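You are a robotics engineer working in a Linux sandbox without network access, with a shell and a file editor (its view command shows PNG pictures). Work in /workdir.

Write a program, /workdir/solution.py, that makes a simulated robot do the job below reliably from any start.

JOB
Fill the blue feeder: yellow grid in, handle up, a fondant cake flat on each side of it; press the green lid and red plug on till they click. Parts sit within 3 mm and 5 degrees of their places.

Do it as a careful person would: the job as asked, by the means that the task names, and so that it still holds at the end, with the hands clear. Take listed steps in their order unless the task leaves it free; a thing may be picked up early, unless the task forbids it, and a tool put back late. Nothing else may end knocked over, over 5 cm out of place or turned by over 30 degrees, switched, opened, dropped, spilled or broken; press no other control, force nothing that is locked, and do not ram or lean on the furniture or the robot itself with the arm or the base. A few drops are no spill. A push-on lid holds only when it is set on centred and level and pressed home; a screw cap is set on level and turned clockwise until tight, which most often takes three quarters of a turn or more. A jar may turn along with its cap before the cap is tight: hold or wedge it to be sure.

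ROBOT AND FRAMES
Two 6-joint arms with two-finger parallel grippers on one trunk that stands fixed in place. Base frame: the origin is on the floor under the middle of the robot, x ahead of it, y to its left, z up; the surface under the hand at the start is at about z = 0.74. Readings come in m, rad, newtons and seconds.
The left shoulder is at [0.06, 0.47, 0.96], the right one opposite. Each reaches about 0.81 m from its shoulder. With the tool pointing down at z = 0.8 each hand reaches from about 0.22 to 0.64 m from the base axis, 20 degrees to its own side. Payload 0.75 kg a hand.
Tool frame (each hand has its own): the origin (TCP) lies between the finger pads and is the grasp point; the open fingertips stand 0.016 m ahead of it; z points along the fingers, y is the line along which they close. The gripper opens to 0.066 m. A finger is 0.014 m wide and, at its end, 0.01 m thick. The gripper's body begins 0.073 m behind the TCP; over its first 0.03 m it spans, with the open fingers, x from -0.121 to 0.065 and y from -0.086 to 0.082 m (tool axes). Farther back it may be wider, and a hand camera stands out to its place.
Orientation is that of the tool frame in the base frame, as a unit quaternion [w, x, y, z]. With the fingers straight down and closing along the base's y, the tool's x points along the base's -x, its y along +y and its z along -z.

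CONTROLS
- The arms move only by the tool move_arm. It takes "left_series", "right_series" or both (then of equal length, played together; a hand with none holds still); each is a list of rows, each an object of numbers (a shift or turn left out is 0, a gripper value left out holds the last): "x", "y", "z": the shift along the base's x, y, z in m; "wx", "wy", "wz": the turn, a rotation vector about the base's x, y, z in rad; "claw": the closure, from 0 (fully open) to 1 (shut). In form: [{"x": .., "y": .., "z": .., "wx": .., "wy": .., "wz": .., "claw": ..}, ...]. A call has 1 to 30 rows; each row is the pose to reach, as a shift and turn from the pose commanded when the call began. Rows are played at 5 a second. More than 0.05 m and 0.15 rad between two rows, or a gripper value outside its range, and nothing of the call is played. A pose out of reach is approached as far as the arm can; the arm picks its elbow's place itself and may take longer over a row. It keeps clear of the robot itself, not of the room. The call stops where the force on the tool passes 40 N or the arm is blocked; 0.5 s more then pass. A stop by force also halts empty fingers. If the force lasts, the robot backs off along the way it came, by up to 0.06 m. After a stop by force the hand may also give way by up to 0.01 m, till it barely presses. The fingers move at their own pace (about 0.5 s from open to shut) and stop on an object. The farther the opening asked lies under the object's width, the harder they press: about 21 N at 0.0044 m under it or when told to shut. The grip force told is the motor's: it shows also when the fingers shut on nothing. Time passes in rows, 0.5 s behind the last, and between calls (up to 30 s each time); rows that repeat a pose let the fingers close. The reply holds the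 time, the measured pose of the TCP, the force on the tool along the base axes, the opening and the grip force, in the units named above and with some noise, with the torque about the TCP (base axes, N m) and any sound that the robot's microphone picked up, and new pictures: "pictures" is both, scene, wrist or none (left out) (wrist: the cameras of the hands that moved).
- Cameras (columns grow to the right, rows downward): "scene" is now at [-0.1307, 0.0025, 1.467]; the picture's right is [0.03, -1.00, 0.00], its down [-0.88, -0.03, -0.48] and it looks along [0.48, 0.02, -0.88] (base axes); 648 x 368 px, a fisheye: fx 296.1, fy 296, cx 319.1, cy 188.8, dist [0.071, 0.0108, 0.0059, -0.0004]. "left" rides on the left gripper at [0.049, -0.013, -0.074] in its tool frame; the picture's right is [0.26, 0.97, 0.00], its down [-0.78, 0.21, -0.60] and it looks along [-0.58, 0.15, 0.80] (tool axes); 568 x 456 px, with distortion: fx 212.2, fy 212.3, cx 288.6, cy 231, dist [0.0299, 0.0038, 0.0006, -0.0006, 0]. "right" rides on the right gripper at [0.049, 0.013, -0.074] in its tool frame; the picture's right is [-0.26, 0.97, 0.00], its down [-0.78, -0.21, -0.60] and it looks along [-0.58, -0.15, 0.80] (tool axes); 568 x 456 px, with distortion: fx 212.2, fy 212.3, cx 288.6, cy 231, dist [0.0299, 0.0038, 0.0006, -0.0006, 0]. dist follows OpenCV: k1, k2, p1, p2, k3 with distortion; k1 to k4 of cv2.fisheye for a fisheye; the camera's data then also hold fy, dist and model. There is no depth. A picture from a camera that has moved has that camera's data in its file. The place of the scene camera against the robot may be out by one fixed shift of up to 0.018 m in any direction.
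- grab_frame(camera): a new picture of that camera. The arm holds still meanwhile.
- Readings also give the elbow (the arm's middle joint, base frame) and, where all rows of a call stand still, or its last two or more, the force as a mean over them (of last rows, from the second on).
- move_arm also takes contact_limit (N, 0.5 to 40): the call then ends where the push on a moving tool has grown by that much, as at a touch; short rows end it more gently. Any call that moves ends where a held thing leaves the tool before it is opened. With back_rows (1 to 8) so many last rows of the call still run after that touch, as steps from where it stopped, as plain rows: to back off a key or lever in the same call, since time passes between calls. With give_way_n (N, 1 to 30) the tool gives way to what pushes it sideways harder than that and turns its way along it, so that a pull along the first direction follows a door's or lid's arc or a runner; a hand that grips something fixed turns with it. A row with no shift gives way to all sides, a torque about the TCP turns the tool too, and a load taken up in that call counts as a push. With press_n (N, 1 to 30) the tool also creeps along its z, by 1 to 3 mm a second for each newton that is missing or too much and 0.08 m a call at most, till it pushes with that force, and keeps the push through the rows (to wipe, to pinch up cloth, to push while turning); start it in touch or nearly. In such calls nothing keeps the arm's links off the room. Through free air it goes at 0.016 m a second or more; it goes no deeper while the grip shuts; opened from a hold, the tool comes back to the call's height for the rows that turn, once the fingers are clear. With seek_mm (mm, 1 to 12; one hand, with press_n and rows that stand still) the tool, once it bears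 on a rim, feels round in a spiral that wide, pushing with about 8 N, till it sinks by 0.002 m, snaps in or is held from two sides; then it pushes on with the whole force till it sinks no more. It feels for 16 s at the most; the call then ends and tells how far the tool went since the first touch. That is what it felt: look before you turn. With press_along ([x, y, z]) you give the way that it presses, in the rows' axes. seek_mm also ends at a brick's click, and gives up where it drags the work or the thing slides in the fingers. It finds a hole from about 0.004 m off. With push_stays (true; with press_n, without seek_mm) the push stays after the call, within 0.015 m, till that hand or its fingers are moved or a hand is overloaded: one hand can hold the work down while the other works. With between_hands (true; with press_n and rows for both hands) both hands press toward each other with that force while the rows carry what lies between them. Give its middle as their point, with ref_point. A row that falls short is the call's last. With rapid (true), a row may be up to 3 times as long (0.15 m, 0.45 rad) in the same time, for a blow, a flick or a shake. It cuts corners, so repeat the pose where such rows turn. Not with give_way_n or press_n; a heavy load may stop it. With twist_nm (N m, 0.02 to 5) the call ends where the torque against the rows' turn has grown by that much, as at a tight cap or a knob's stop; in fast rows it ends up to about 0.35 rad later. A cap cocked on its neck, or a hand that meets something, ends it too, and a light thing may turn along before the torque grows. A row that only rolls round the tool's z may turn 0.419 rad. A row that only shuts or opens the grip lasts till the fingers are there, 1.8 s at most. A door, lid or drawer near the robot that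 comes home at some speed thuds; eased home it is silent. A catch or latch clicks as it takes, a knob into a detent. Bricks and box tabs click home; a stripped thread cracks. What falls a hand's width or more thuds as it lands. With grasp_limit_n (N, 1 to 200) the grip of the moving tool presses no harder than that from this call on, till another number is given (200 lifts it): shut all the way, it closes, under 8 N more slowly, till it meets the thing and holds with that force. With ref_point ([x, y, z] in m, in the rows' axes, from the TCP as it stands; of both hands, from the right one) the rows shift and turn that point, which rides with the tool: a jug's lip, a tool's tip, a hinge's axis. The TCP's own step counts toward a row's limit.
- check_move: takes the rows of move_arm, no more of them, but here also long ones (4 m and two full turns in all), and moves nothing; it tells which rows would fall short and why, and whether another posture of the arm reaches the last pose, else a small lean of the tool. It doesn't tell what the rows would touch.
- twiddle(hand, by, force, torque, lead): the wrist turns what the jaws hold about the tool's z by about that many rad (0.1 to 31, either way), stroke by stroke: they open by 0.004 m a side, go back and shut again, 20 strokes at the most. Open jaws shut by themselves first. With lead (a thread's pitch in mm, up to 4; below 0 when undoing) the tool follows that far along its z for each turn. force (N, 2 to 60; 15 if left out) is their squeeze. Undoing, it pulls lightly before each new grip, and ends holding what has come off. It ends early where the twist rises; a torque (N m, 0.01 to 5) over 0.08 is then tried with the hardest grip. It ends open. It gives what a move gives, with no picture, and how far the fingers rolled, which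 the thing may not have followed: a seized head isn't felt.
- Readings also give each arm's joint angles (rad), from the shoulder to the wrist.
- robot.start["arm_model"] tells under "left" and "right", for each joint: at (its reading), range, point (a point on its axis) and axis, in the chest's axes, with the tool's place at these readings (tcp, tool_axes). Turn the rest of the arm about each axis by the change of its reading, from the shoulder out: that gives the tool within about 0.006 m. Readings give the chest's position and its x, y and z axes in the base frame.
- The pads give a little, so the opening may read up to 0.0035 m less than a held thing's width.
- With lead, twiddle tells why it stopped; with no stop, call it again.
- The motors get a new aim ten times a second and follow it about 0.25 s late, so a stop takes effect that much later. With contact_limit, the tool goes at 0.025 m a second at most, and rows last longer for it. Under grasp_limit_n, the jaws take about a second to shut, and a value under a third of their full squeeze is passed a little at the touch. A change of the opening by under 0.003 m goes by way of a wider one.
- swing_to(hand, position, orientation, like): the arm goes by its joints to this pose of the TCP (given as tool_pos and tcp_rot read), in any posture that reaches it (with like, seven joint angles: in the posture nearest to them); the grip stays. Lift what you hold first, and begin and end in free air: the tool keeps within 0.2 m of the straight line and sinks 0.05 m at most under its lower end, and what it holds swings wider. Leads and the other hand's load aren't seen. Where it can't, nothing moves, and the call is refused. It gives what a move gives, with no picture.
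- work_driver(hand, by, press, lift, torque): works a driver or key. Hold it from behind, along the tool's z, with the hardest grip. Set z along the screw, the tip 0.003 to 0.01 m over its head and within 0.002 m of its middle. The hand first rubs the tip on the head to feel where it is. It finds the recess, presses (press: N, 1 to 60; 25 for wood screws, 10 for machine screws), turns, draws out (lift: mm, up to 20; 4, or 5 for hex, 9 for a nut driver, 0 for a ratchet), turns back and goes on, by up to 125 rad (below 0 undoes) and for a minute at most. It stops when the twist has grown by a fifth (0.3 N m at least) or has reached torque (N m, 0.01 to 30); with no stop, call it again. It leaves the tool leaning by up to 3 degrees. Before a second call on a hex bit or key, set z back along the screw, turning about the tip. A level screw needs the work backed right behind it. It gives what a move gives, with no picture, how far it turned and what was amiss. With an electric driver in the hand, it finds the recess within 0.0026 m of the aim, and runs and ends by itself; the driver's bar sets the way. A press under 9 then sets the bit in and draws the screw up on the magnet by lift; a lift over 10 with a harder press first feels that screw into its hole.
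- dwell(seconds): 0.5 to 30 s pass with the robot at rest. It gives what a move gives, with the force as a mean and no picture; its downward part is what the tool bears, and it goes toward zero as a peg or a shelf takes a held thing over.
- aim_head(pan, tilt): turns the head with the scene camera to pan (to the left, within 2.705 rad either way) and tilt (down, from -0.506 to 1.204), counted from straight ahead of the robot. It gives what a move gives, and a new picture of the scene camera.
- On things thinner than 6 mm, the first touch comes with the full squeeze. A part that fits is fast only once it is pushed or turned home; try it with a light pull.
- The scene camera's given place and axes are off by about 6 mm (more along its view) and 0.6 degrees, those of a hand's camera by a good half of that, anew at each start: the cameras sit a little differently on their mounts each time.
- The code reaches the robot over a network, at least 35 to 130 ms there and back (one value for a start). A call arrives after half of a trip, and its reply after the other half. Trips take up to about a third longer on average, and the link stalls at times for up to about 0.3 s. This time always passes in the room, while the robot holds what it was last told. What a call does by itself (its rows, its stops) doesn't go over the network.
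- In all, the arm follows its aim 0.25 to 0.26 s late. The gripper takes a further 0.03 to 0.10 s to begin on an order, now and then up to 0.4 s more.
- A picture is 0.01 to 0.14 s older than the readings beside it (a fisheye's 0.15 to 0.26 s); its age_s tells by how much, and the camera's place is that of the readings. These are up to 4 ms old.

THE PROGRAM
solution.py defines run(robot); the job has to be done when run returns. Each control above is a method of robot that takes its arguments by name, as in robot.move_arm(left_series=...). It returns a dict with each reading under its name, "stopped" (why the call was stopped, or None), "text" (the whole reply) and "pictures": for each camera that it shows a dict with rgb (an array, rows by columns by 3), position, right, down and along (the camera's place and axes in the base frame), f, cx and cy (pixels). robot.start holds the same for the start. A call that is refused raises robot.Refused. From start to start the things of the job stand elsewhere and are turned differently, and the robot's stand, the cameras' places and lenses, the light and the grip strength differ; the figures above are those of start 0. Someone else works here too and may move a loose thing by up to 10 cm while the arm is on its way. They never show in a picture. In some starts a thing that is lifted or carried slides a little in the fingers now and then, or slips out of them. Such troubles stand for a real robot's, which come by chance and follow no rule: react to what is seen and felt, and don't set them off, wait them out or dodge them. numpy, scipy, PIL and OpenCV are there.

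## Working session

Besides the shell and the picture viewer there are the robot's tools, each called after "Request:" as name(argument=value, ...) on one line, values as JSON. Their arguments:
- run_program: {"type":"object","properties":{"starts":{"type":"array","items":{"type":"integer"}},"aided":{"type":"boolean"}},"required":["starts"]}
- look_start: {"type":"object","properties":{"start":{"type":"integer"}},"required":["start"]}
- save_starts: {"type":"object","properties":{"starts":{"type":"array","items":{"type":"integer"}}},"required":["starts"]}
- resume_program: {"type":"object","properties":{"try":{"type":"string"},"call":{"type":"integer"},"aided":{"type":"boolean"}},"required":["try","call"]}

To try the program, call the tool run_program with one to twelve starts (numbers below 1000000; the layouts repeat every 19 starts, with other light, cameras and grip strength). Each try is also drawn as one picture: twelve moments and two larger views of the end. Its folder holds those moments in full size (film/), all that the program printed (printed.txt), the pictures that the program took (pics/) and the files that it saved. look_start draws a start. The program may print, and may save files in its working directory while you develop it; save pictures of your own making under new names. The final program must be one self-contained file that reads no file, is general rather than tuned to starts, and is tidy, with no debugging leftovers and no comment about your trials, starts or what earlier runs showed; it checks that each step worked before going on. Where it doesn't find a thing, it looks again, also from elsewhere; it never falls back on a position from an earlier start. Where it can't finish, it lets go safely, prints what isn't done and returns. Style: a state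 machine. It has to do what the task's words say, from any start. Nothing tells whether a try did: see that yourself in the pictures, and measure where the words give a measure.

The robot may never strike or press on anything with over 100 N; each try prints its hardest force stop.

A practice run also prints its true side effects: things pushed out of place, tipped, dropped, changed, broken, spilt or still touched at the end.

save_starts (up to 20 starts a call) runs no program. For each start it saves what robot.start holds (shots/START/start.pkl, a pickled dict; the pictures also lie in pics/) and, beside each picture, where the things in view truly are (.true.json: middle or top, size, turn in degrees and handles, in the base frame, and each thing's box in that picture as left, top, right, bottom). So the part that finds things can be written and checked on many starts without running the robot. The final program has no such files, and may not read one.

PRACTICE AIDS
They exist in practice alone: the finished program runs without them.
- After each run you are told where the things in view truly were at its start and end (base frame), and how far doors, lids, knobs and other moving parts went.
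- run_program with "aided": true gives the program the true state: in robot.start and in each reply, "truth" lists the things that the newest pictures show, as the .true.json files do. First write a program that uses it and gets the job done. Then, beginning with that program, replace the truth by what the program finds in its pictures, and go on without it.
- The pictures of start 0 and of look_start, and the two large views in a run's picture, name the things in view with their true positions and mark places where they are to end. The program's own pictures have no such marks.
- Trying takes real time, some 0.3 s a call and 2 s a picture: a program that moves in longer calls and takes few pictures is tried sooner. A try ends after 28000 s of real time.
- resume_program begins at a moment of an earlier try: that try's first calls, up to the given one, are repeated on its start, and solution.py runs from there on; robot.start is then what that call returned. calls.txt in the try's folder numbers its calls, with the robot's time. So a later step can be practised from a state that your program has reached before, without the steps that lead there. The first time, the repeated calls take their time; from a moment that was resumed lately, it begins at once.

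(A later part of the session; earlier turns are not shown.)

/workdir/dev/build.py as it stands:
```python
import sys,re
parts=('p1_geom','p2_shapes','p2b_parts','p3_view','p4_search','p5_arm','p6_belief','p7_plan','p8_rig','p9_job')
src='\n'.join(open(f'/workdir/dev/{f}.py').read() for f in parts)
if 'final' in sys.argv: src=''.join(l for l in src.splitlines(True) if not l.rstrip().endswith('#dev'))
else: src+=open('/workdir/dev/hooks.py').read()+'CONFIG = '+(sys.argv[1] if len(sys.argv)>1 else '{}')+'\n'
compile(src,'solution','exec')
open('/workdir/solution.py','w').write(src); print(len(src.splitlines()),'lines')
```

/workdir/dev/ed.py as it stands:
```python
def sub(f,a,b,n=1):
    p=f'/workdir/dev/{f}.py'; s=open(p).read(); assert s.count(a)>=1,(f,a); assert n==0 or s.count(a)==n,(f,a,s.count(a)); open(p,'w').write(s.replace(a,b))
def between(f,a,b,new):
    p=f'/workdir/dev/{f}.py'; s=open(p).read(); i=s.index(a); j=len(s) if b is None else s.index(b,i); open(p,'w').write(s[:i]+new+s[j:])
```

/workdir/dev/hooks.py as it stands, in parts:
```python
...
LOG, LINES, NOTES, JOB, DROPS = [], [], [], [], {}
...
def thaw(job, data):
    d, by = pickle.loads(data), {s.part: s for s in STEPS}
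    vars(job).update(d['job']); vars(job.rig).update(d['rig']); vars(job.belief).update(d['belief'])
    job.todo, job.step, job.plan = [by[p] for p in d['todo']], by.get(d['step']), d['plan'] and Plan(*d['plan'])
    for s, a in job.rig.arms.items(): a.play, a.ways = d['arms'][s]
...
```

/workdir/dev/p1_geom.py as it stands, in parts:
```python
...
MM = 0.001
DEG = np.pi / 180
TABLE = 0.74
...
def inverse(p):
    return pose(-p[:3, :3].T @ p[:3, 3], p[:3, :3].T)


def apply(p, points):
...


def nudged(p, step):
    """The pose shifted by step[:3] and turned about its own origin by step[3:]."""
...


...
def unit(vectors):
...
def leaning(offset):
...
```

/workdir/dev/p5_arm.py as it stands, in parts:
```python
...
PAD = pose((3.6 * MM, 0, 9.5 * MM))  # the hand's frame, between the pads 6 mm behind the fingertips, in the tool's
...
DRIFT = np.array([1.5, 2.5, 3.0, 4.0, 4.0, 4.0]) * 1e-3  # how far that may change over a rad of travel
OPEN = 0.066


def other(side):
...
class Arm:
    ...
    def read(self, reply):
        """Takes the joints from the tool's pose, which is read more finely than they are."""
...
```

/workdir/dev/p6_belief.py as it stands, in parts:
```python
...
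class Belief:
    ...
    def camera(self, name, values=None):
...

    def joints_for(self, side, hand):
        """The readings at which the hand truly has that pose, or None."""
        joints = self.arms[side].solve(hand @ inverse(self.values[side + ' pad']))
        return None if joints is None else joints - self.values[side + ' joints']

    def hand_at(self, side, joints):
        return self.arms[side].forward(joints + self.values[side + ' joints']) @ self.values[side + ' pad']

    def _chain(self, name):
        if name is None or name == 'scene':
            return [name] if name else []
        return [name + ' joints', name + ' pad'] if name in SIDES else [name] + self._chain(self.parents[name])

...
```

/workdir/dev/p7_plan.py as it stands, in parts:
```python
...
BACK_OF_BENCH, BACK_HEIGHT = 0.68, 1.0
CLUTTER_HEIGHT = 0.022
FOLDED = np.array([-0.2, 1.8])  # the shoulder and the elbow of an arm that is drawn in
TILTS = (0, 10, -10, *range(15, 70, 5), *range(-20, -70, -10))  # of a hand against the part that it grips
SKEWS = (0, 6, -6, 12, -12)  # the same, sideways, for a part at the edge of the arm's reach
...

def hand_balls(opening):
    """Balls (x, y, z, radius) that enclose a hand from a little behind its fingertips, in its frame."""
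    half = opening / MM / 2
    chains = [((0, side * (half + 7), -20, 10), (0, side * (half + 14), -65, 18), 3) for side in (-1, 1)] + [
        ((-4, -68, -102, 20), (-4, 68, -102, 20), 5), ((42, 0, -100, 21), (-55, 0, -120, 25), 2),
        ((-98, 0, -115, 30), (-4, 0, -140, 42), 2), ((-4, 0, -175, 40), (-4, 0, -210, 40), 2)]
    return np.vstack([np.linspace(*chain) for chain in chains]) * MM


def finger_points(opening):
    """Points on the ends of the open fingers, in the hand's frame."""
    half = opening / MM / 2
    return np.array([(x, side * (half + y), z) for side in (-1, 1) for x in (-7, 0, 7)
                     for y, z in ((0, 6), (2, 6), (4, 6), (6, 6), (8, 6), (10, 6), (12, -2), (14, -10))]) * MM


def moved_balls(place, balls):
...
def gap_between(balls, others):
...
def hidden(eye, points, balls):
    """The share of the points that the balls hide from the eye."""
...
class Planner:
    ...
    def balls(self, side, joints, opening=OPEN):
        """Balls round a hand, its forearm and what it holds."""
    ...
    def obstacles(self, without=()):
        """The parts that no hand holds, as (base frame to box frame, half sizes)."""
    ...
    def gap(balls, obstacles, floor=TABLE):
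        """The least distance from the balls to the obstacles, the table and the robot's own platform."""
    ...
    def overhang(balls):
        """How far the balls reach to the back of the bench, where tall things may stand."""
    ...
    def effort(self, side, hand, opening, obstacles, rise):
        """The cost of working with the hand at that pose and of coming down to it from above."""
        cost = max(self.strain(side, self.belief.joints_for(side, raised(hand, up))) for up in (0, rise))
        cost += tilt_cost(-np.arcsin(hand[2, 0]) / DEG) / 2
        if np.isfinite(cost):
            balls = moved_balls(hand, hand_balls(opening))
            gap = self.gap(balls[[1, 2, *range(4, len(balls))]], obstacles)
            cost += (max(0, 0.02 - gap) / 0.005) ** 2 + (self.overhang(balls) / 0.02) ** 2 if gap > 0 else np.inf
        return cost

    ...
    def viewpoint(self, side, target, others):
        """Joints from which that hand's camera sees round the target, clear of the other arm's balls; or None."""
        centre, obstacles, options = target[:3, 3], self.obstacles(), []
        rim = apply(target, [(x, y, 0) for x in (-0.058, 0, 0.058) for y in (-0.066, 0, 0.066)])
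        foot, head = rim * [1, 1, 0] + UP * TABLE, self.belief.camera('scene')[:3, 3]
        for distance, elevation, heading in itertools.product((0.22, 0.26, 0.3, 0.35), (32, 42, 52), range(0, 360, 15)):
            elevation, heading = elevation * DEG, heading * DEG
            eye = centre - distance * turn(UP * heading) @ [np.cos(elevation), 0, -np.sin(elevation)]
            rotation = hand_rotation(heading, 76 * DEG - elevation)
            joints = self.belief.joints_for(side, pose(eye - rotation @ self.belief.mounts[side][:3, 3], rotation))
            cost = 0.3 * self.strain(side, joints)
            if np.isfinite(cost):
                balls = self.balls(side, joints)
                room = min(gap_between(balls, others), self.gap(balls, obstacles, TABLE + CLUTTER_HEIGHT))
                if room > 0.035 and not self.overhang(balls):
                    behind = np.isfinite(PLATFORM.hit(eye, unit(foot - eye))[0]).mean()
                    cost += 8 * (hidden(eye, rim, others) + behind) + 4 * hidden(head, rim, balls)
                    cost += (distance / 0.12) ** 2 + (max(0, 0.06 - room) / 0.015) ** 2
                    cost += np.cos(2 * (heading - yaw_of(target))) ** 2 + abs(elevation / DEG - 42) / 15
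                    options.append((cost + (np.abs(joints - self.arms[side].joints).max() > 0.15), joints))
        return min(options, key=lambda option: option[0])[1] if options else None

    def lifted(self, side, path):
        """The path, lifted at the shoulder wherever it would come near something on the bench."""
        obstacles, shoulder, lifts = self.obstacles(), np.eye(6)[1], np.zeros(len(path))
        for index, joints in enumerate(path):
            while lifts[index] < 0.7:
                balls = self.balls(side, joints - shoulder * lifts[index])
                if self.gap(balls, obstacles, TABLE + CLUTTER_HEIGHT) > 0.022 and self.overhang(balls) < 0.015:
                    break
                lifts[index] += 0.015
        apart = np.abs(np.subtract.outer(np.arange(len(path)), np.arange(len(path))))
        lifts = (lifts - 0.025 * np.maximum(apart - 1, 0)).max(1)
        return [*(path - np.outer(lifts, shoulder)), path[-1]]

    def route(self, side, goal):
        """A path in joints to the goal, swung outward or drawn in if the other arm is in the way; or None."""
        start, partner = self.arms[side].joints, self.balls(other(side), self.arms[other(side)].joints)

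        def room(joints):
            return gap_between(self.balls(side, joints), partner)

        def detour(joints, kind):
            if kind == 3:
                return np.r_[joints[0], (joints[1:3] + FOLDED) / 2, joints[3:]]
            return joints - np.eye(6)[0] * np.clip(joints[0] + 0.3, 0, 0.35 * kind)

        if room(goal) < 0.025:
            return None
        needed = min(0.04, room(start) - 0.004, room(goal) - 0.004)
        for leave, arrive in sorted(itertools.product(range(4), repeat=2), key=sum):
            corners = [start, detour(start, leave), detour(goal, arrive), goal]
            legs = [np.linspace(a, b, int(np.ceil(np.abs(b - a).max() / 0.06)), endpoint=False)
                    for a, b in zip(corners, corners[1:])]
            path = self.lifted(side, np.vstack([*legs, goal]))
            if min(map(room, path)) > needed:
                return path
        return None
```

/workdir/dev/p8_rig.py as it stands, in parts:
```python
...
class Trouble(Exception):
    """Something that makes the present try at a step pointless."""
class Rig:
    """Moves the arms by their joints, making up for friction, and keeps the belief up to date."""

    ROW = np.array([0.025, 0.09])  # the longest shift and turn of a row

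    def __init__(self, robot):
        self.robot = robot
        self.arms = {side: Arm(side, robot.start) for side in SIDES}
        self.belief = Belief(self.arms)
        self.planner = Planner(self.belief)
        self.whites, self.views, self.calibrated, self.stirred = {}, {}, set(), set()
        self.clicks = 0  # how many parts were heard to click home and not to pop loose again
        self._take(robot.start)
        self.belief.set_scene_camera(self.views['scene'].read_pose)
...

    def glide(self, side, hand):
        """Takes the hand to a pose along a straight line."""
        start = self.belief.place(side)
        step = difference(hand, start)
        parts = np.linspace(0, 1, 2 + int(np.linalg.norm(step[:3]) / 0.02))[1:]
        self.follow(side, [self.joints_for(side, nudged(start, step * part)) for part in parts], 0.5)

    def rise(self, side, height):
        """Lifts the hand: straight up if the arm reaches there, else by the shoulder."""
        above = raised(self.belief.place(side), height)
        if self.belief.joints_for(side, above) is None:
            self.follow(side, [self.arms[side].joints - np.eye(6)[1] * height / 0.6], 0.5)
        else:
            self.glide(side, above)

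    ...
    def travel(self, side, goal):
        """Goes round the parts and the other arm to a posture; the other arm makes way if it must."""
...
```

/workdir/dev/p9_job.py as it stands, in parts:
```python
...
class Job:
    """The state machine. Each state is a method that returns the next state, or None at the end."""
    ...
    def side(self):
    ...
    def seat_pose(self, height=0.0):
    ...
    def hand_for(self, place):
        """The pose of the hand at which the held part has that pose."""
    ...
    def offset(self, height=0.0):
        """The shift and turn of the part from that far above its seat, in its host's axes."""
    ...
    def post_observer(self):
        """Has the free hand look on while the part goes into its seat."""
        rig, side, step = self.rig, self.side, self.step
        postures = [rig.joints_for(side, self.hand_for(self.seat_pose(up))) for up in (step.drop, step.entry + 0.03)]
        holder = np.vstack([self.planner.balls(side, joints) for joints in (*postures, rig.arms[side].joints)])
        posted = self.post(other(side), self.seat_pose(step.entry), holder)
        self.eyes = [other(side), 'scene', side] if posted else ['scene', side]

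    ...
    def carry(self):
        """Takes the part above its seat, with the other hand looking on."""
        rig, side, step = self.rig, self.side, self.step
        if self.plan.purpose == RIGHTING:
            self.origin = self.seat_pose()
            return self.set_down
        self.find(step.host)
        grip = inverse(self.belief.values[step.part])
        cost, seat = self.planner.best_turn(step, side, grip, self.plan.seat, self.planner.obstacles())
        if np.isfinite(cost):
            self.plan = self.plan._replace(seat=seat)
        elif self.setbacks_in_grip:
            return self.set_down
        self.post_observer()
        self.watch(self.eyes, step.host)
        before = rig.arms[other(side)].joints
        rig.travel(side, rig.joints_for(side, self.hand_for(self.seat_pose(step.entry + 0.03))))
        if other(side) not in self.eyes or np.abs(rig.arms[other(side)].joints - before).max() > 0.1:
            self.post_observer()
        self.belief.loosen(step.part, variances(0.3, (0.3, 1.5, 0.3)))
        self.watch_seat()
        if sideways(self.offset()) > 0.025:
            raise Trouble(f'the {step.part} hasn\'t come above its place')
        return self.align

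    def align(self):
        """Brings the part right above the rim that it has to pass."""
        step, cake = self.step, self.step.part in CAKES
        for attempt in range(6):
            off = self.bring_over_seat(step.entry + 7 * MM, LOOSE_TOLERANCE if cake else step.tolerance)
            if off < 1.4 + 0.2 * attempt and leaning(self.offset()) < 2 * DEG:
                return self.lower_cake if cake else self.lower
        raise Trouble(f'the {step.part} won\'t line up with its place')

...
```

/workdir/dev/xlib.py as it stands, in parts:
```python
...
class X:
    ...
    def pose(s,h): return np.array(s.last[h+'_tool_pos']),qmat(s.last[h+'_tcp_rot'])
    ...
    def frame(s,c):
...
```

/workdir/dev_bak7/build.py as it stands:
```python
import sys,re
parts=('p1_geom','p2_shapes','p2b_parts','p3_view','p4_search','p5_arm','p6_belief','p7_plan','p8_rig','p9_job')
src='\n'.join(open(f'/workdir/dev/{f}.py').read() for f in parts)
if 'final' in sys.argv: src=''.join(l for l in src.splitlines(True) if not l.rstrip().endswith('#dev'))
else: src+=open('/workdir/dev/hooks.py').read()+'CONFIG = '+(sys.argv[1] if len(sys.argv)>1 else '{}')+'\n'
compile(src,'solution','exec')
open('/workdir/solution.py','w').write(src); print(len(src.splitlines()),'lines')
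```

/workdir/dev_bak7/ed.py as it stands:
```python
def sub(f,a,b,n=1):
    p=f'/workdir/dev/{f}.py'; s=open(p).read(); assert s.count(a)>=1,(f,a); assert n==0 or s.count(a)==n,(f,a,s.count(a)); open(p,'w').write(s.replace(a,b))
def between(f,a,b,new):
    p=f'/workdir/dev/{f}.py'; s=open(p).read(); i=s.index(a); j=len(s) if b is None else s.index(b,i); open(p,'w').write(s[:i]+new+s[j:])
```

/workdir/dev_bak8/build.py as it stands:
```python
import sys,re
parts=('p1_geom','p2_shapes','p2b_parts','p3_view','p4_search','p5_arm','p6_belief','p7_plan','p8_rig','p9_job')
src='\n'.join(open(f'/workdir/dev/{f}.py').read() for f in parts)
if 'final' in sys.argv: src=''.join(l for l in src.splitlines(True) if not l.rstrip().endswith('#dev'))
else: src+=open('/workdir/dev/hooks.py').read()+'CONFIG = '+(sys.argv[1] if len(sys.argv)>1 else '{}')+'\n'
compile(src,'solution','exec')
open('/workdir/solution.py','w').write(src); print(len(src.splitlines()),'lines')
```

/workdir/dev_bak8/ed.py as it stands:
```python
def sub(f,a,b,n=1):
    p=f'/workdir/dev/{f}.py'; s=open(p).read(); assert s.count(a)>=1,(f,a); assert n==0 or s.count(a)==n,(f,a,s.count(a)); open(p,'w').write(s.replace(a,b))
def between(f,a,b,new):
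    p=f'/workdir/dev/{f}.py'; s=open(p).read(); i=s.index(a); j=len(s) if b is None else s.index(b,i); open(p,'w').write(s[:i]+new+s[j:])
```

```bash
cd /workdir; cp -r dev dev_bak9; cat > /tmp/e6.py <<'EOF'
exec(open('/workdir/dev/ed.py').read())
# lean at full stretch
between('p8_rig',"    def joints_for(self, side, hand):","    def glide(",'''    def joints_for(self, side, hand):
        """The readings for a pose. At full stretch mere friction reads as an overload, so the hand leans out a bit."""
        wrist = self.arms[side].wrist(hand @ inverse(PAD))
        stretch = wrist - self.arms[side].shoulder
        lever = np.cross(unit(stretch), wrist - hand[:3, 3])
        lean = np.clip((np.linalg.norm(stretch) - self.STRETCH) / np.linalg.norm(lever), 0, 1.5 * DEG)
        joints = self.belief.joints_for(side, nudged(hand, np.r_[0, 0, 0, unit(lever) * lean]))
        if joints is None:
            raise Trouble(f'a pose is out of reach of the {side} hand')
        return joints

''')
sub('p8_rig','''  # the longest shift and turn of a row
''','''  # the longest shift and turn of a row
    STRETCH = 0.589  # how far the wrist should be from the shoulder at most
''')
sub('p9_job',"leaning(self.offset()) < 2 * DEG:","leaning(self.offset()) < (2 + 0.25 * attempt) * DEG:")
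# fingertips in the collision model
between('p7_plan',"def hand_balls(opening):","def finger_points(",'''def hand_balls(opening):
    """Balls (x, y, z, radius) that enclose a hand, in its frame. The first four are the ends of the fingers."""
    half = opening / MM / 2
    fingers = [(0, side * (half + y), z, radius)
               for y, z, radius in ((5, -2, 9), (7, -20, 10), (10.5, -42, 14), (14, -65, 18)) for side in (-1, 1)]
    chains = (((-4, -68, -102, 20), (-4, 68, -102, 20), 5), ((42, 0, -100, 21), (-55, 0, -120, 25), 2),
              ((-98, 0, -115, 30), (-4, 0, -140, 42), 2), ((-4, 0, -175, 40), (-4, 0, -210, 40), 2))
    return np.vstack([fingers, *(np.linspace(*chain) for chain in chains)]) * MM


''')
sub('p7_plan',"self.gap(balls[[1, 2, *range(4, len(balls))]], obstacles)","self.gap(balls[4:], obstacles)")
sub('p7_plan',"self.gap(balls, obstacles, TABLE + CLUTTER_HEIGHT) > 0.022 and","self.gap(balls, obstacles, TABLE + CLUTTER_HEIGHT) > 0.02 and")
sub('p7_plan','''                room = min(gap_between(balls, others), self.gap(balls, obstacles, TABLE + CLUTTER_HEIGHT))
                if room > 0.035 and not self.overhang(balls):
''','''                room = min(gap_between(balls, others) - ARMS_APART,
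                           self.gap(balls, obstacles, TABLE + CLUTTER_HEIGHT) - 0.02)
                if room > 0.005 and not self.overhang(balls):
''')
sub('p7_plan',"(max(0, 0.06 - room) / 0.015) ** 2","(max(0, 0.03 - room) / 0.015) ** 2")
sub('p7_plan','''        if room(goal) < 0.025:
            return None
        needed = min(0.04, room(start) - 0.004, room(goal) - 0.004)
''','''        if room(goal) < ARMS_APART:
            return None
        needed = min(ARMS_APART, room(start)) - 0.004
''')
sub('p7_plan','''CLUTTER_HEIGHT = 0.022
''','''CLUTTER_HEIGHT = 0.022
ARMS_APART = 0.045
''')
sub('p9_job','''        holder = np.vstack([self.planner.balls(side, joints) for joints in (*postures, rig.arms[side].joints)])
''','''        holder = np.vstack([self.planner.balls(side, joints - SHOULDER * lift)
                            for joints in (*postures, rig.arms[side].joints) for lift in (0, 0.09)])
''')
sub('p9_job','''        before = rig.arms[other(side)].joints
        rig.travel(side, rig.joints_for(side, self.hand_for(self.seat_pose(step.entry + 0.03))))
        if other(side) not in self.eyes or np.abs(rig.arms[other(side)].joints - before).max() > 0.1:
            self.post_observer()
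''','''        rig.travel(side, rig.joints_for(side, self.hand_for(self.seat_pose(step.entry + 0.03))))
        self.post_observer()
''')
sub('p5_arm','''OPEN = 0.066
''','''WAIST, SHOULDER = np.eye(6)[:2]
OPEN = 0.066
''')
sub('p7_plan','''        obstacles, shoulder, lifts = self.obstacles(), np.eye(6)[1], np.zeros(len(path))
''','''        obstacles, lifts = self.obstacles(), np.zeros(len(path))
''')
sub('p7_plan',"joints - shoulder * lifts[index]","joints - SHOULDER * lifts[index]")
sub('p7_plan',"np.outer(lifts, shoulder)","np.outer(lifts, SHOULDER)")
sub('p7_plan',"joints - np.eye(6)[0] * np.clip","joints - WAIST * np.clip")
sub('p8_rig',"np.eye(6)[1] *","SHOULDER *",2)
EOF
python3 /tmp/e6.py; python3 dev/build.py; cat > dev/t31.py <<'EOF'
# replays the planning of each carry: viewpoints and routes, with a pretend robot that follows exactly
import sys,glob,multiprocessing,time
D=sys.argv[1]
for f in ('p1_geom','p2_shapes','p2b_parts','p3_view','p4_search','p5_arm','p6_belief','p7_plan','p8_rig','p9_job','hooks'): exec(compile(open(f'/workdir/{D}/{f}.py').read(),f,'exec'))
CONFIG={}
def tips(P,h,q):
    b=P.balls(h,q); t=np.array([(0,s*38,-2,9) for s in (-1,1)])*MM
    return np.vstack([b,moved_balls(P.belief.hand_at(h,q),t)])
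def one(f):
    log=pickle.load(open(f,'rb')); LOG[:]=[log[0]]; out=[]
    class R: start=log[0][2]; Refused=KeyError
    job=Job(R); rig=job.rig; P=job.planner
    for i,(n,kw,rep,ex) in enumerate(log):
        for st,d in ex.get('states',[]):
            if st!='carry': continue
            for a in rig.arms.values(): a.read(rep)
            thaw(job,d); job.belief.__dict__.setdefault('ruled_out',[]); moves=[]; gaps=[]
            def follow(side,path,pace=1):
                o=tips(P,other(side),rig.arms[other(side)].joints)
                gaps.append(min(gap_between(tips(P,side,q),o) for q in path)); moves.append(side[0]+str(len(path))); rig.arms[side].joints=np.array(path[-1])
            rig.follow=follow; rig.set_opening=lambda *a:None; job.watch=lambda *a:None; job.watch_seat=lambda:None
            t=time.time()
            try: job.carry(); err=''
            except Trouble as e: err=str(e)
            o=other(job.side); eye=job.belief.camera(o)[:3,3]; tg=job.seat_pose(job.step.entry)
            hold=P.balls(job.side,rig.joints_for(job.side,job.hand_for(job.seat_pose(job.step.entry))))
            rim=apply(tg,[(x,y,0) for x in (-.058,0,.058) for y in (-.066,0,.066)])
            out.append((f[5:-8],i,job.step.part,job.side,o in job.eyes,np.linalg.norm(eye-tg[:3,3]),hidden(eye,rim,hold),min(gaps),moves,err,time.time()-t))
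    return out
if __name__=='__main__':
    with multiprocessing.Pool(2) as p: R=[r for o in p.map(one,sorted(glob.glob('runs/03[39]*/log.pkl')+glob.glob('runs/040*/log.pkl'))) for r in o]
    for r in R:
        if not r[4] or r[7]<.035 or r[9] or len(r[8])>3: print(r[:5],*np.round(r[5:8],3),*r[8:10])
    print(len(R),'dist',np.percentile([r[5] for r in R],[0,25,50,75,95,100]).round(3),'hidden',np.mean([r[6] for r in R]).round(3),'gap',np.percentile([r[7] for r in R],[0,5,25,50]).round(3),'moves',np.mean([len(r[8]) for r in R]),'time',np.mean([r[10] for r in R]))
EOF
export OMP_NUM_THREADS=1 OPENBLAS_NUM_THREADS=1; python3 dev/t31.py dev_bak9; echo; python3 dev/t31.py dev
```

```text
2189 lines
('033_start201', 166, 'lid', 'left', True) 0.35 0.111 0.026 ['r43', 'l22'] 
('033_start205', 22, 'grid', 'right', True) 0.3 0.111 0.03 ['l32', 'r19'] 
('033_start205', 60, 'second cake', 'left', True) 0.26 0.0 0.044 ['r18', 'r21', 'l17', 'r21'] 
('039_start209', 172, 'lid', 'right', True) 0.3 0.111 0.032 ['l76', 'r16'] 
('040_start215', 198, 'lid', 'left', True) 0.3 0.111 0.031 ['r38', 'l21'] 
('040_start216', 168, 'lid', 'left', True) 0.26 0.0 0.029 ['r43', 'r43', 'l12', 'r22'] 
('040_start216', 175, 'lid', 'left', True) 0.35 0.0 0.019 ['r5', 'l15'] 
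104 dist [0.22 0.26 0.26 0.26 0.3  0.35] hidden 0.024 gap [0.019 0.033 0.047 0.052] moves 2.0384615384615383 time 0.7722912041040567

('040_start214', 121, 'second cake', 'left', True) 0.26 0.0 0.034 ['r26', 'l5'] 
('040_start216', 175, 'lid', 'left', True) 0.3 0.0 0.019 ['r9', 'l15', 'r49'] 
104 dist [0.26 0.26 0.3  0.3  0.3  0.35] hidden 0.04 gap [0.019 0.051 0.074 0.081] moves 2.048076923076923 time 1.0434186733686006
```

```bash
cd /workdir; ls; ls dev; wc -l dev/p*.py solution.py; ls runs | tail -20
```

```text
dev
dev_bak1
dev_bak2
dev_bak3
dev_bak4
dev_bak5
dev_bak6
dev_bak7
dev_bak8
dev_bak9
my
pics
runs
shots
solution.py
start0
build.py
cal.py
calls.py
ed.py
fin.py
hooks.py
jt.py
kin0.py
lib.py
mont.py
ov.py
ov2.py
ov3.py
p1_geom.py
p2_shapes.py
p2b_parts.py
p3_view.py
p4_search.py
p5_arm.py
p6_belief.py
p7_plan.py
p8_rig.py
p9_job.py
q.py
rp.py
rp2.py
t1.py
t10.py
t11.py
t12.py
t13.py
t14.py
t15.py
t16.py
t17.py
t18.py
t19.py
t2.py
t20.py
t21.py
t22.py
t23.py
t24.py
t25.py
t26.py
t27.py
t28.py
t29.py
t3.py
t30.py
t31.py
t4.py
t5.py
t6.py
t7.py
t8.py
t9.py
tr.sh
x1.py
x2.py
x3.py
x4.py
xlib.py
   102 dev/p1_geom.py
   107 dev/p2_shapes.py
    34 dev/p2b_parts.py
   246 dev/p3_view.py
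    51 dev/p4_search.py
   116 dev/p5_arm.py
   346 dev/p6_belief.py
   273 dev/p7_plan.py
   204 dev/p8_rig.py
   568 dev/p9_job.py
  2189 solution.py
  4236 total
033_start202
033_start203
033_start204
033_start205
034_start206
034_start207
039_start206
039_start208
039_start209
039_start210
039_start211
039_start350
040_start206
040_start212
040_start213
040_start214
040_start215
040_start216
040_start217
040_start218
```

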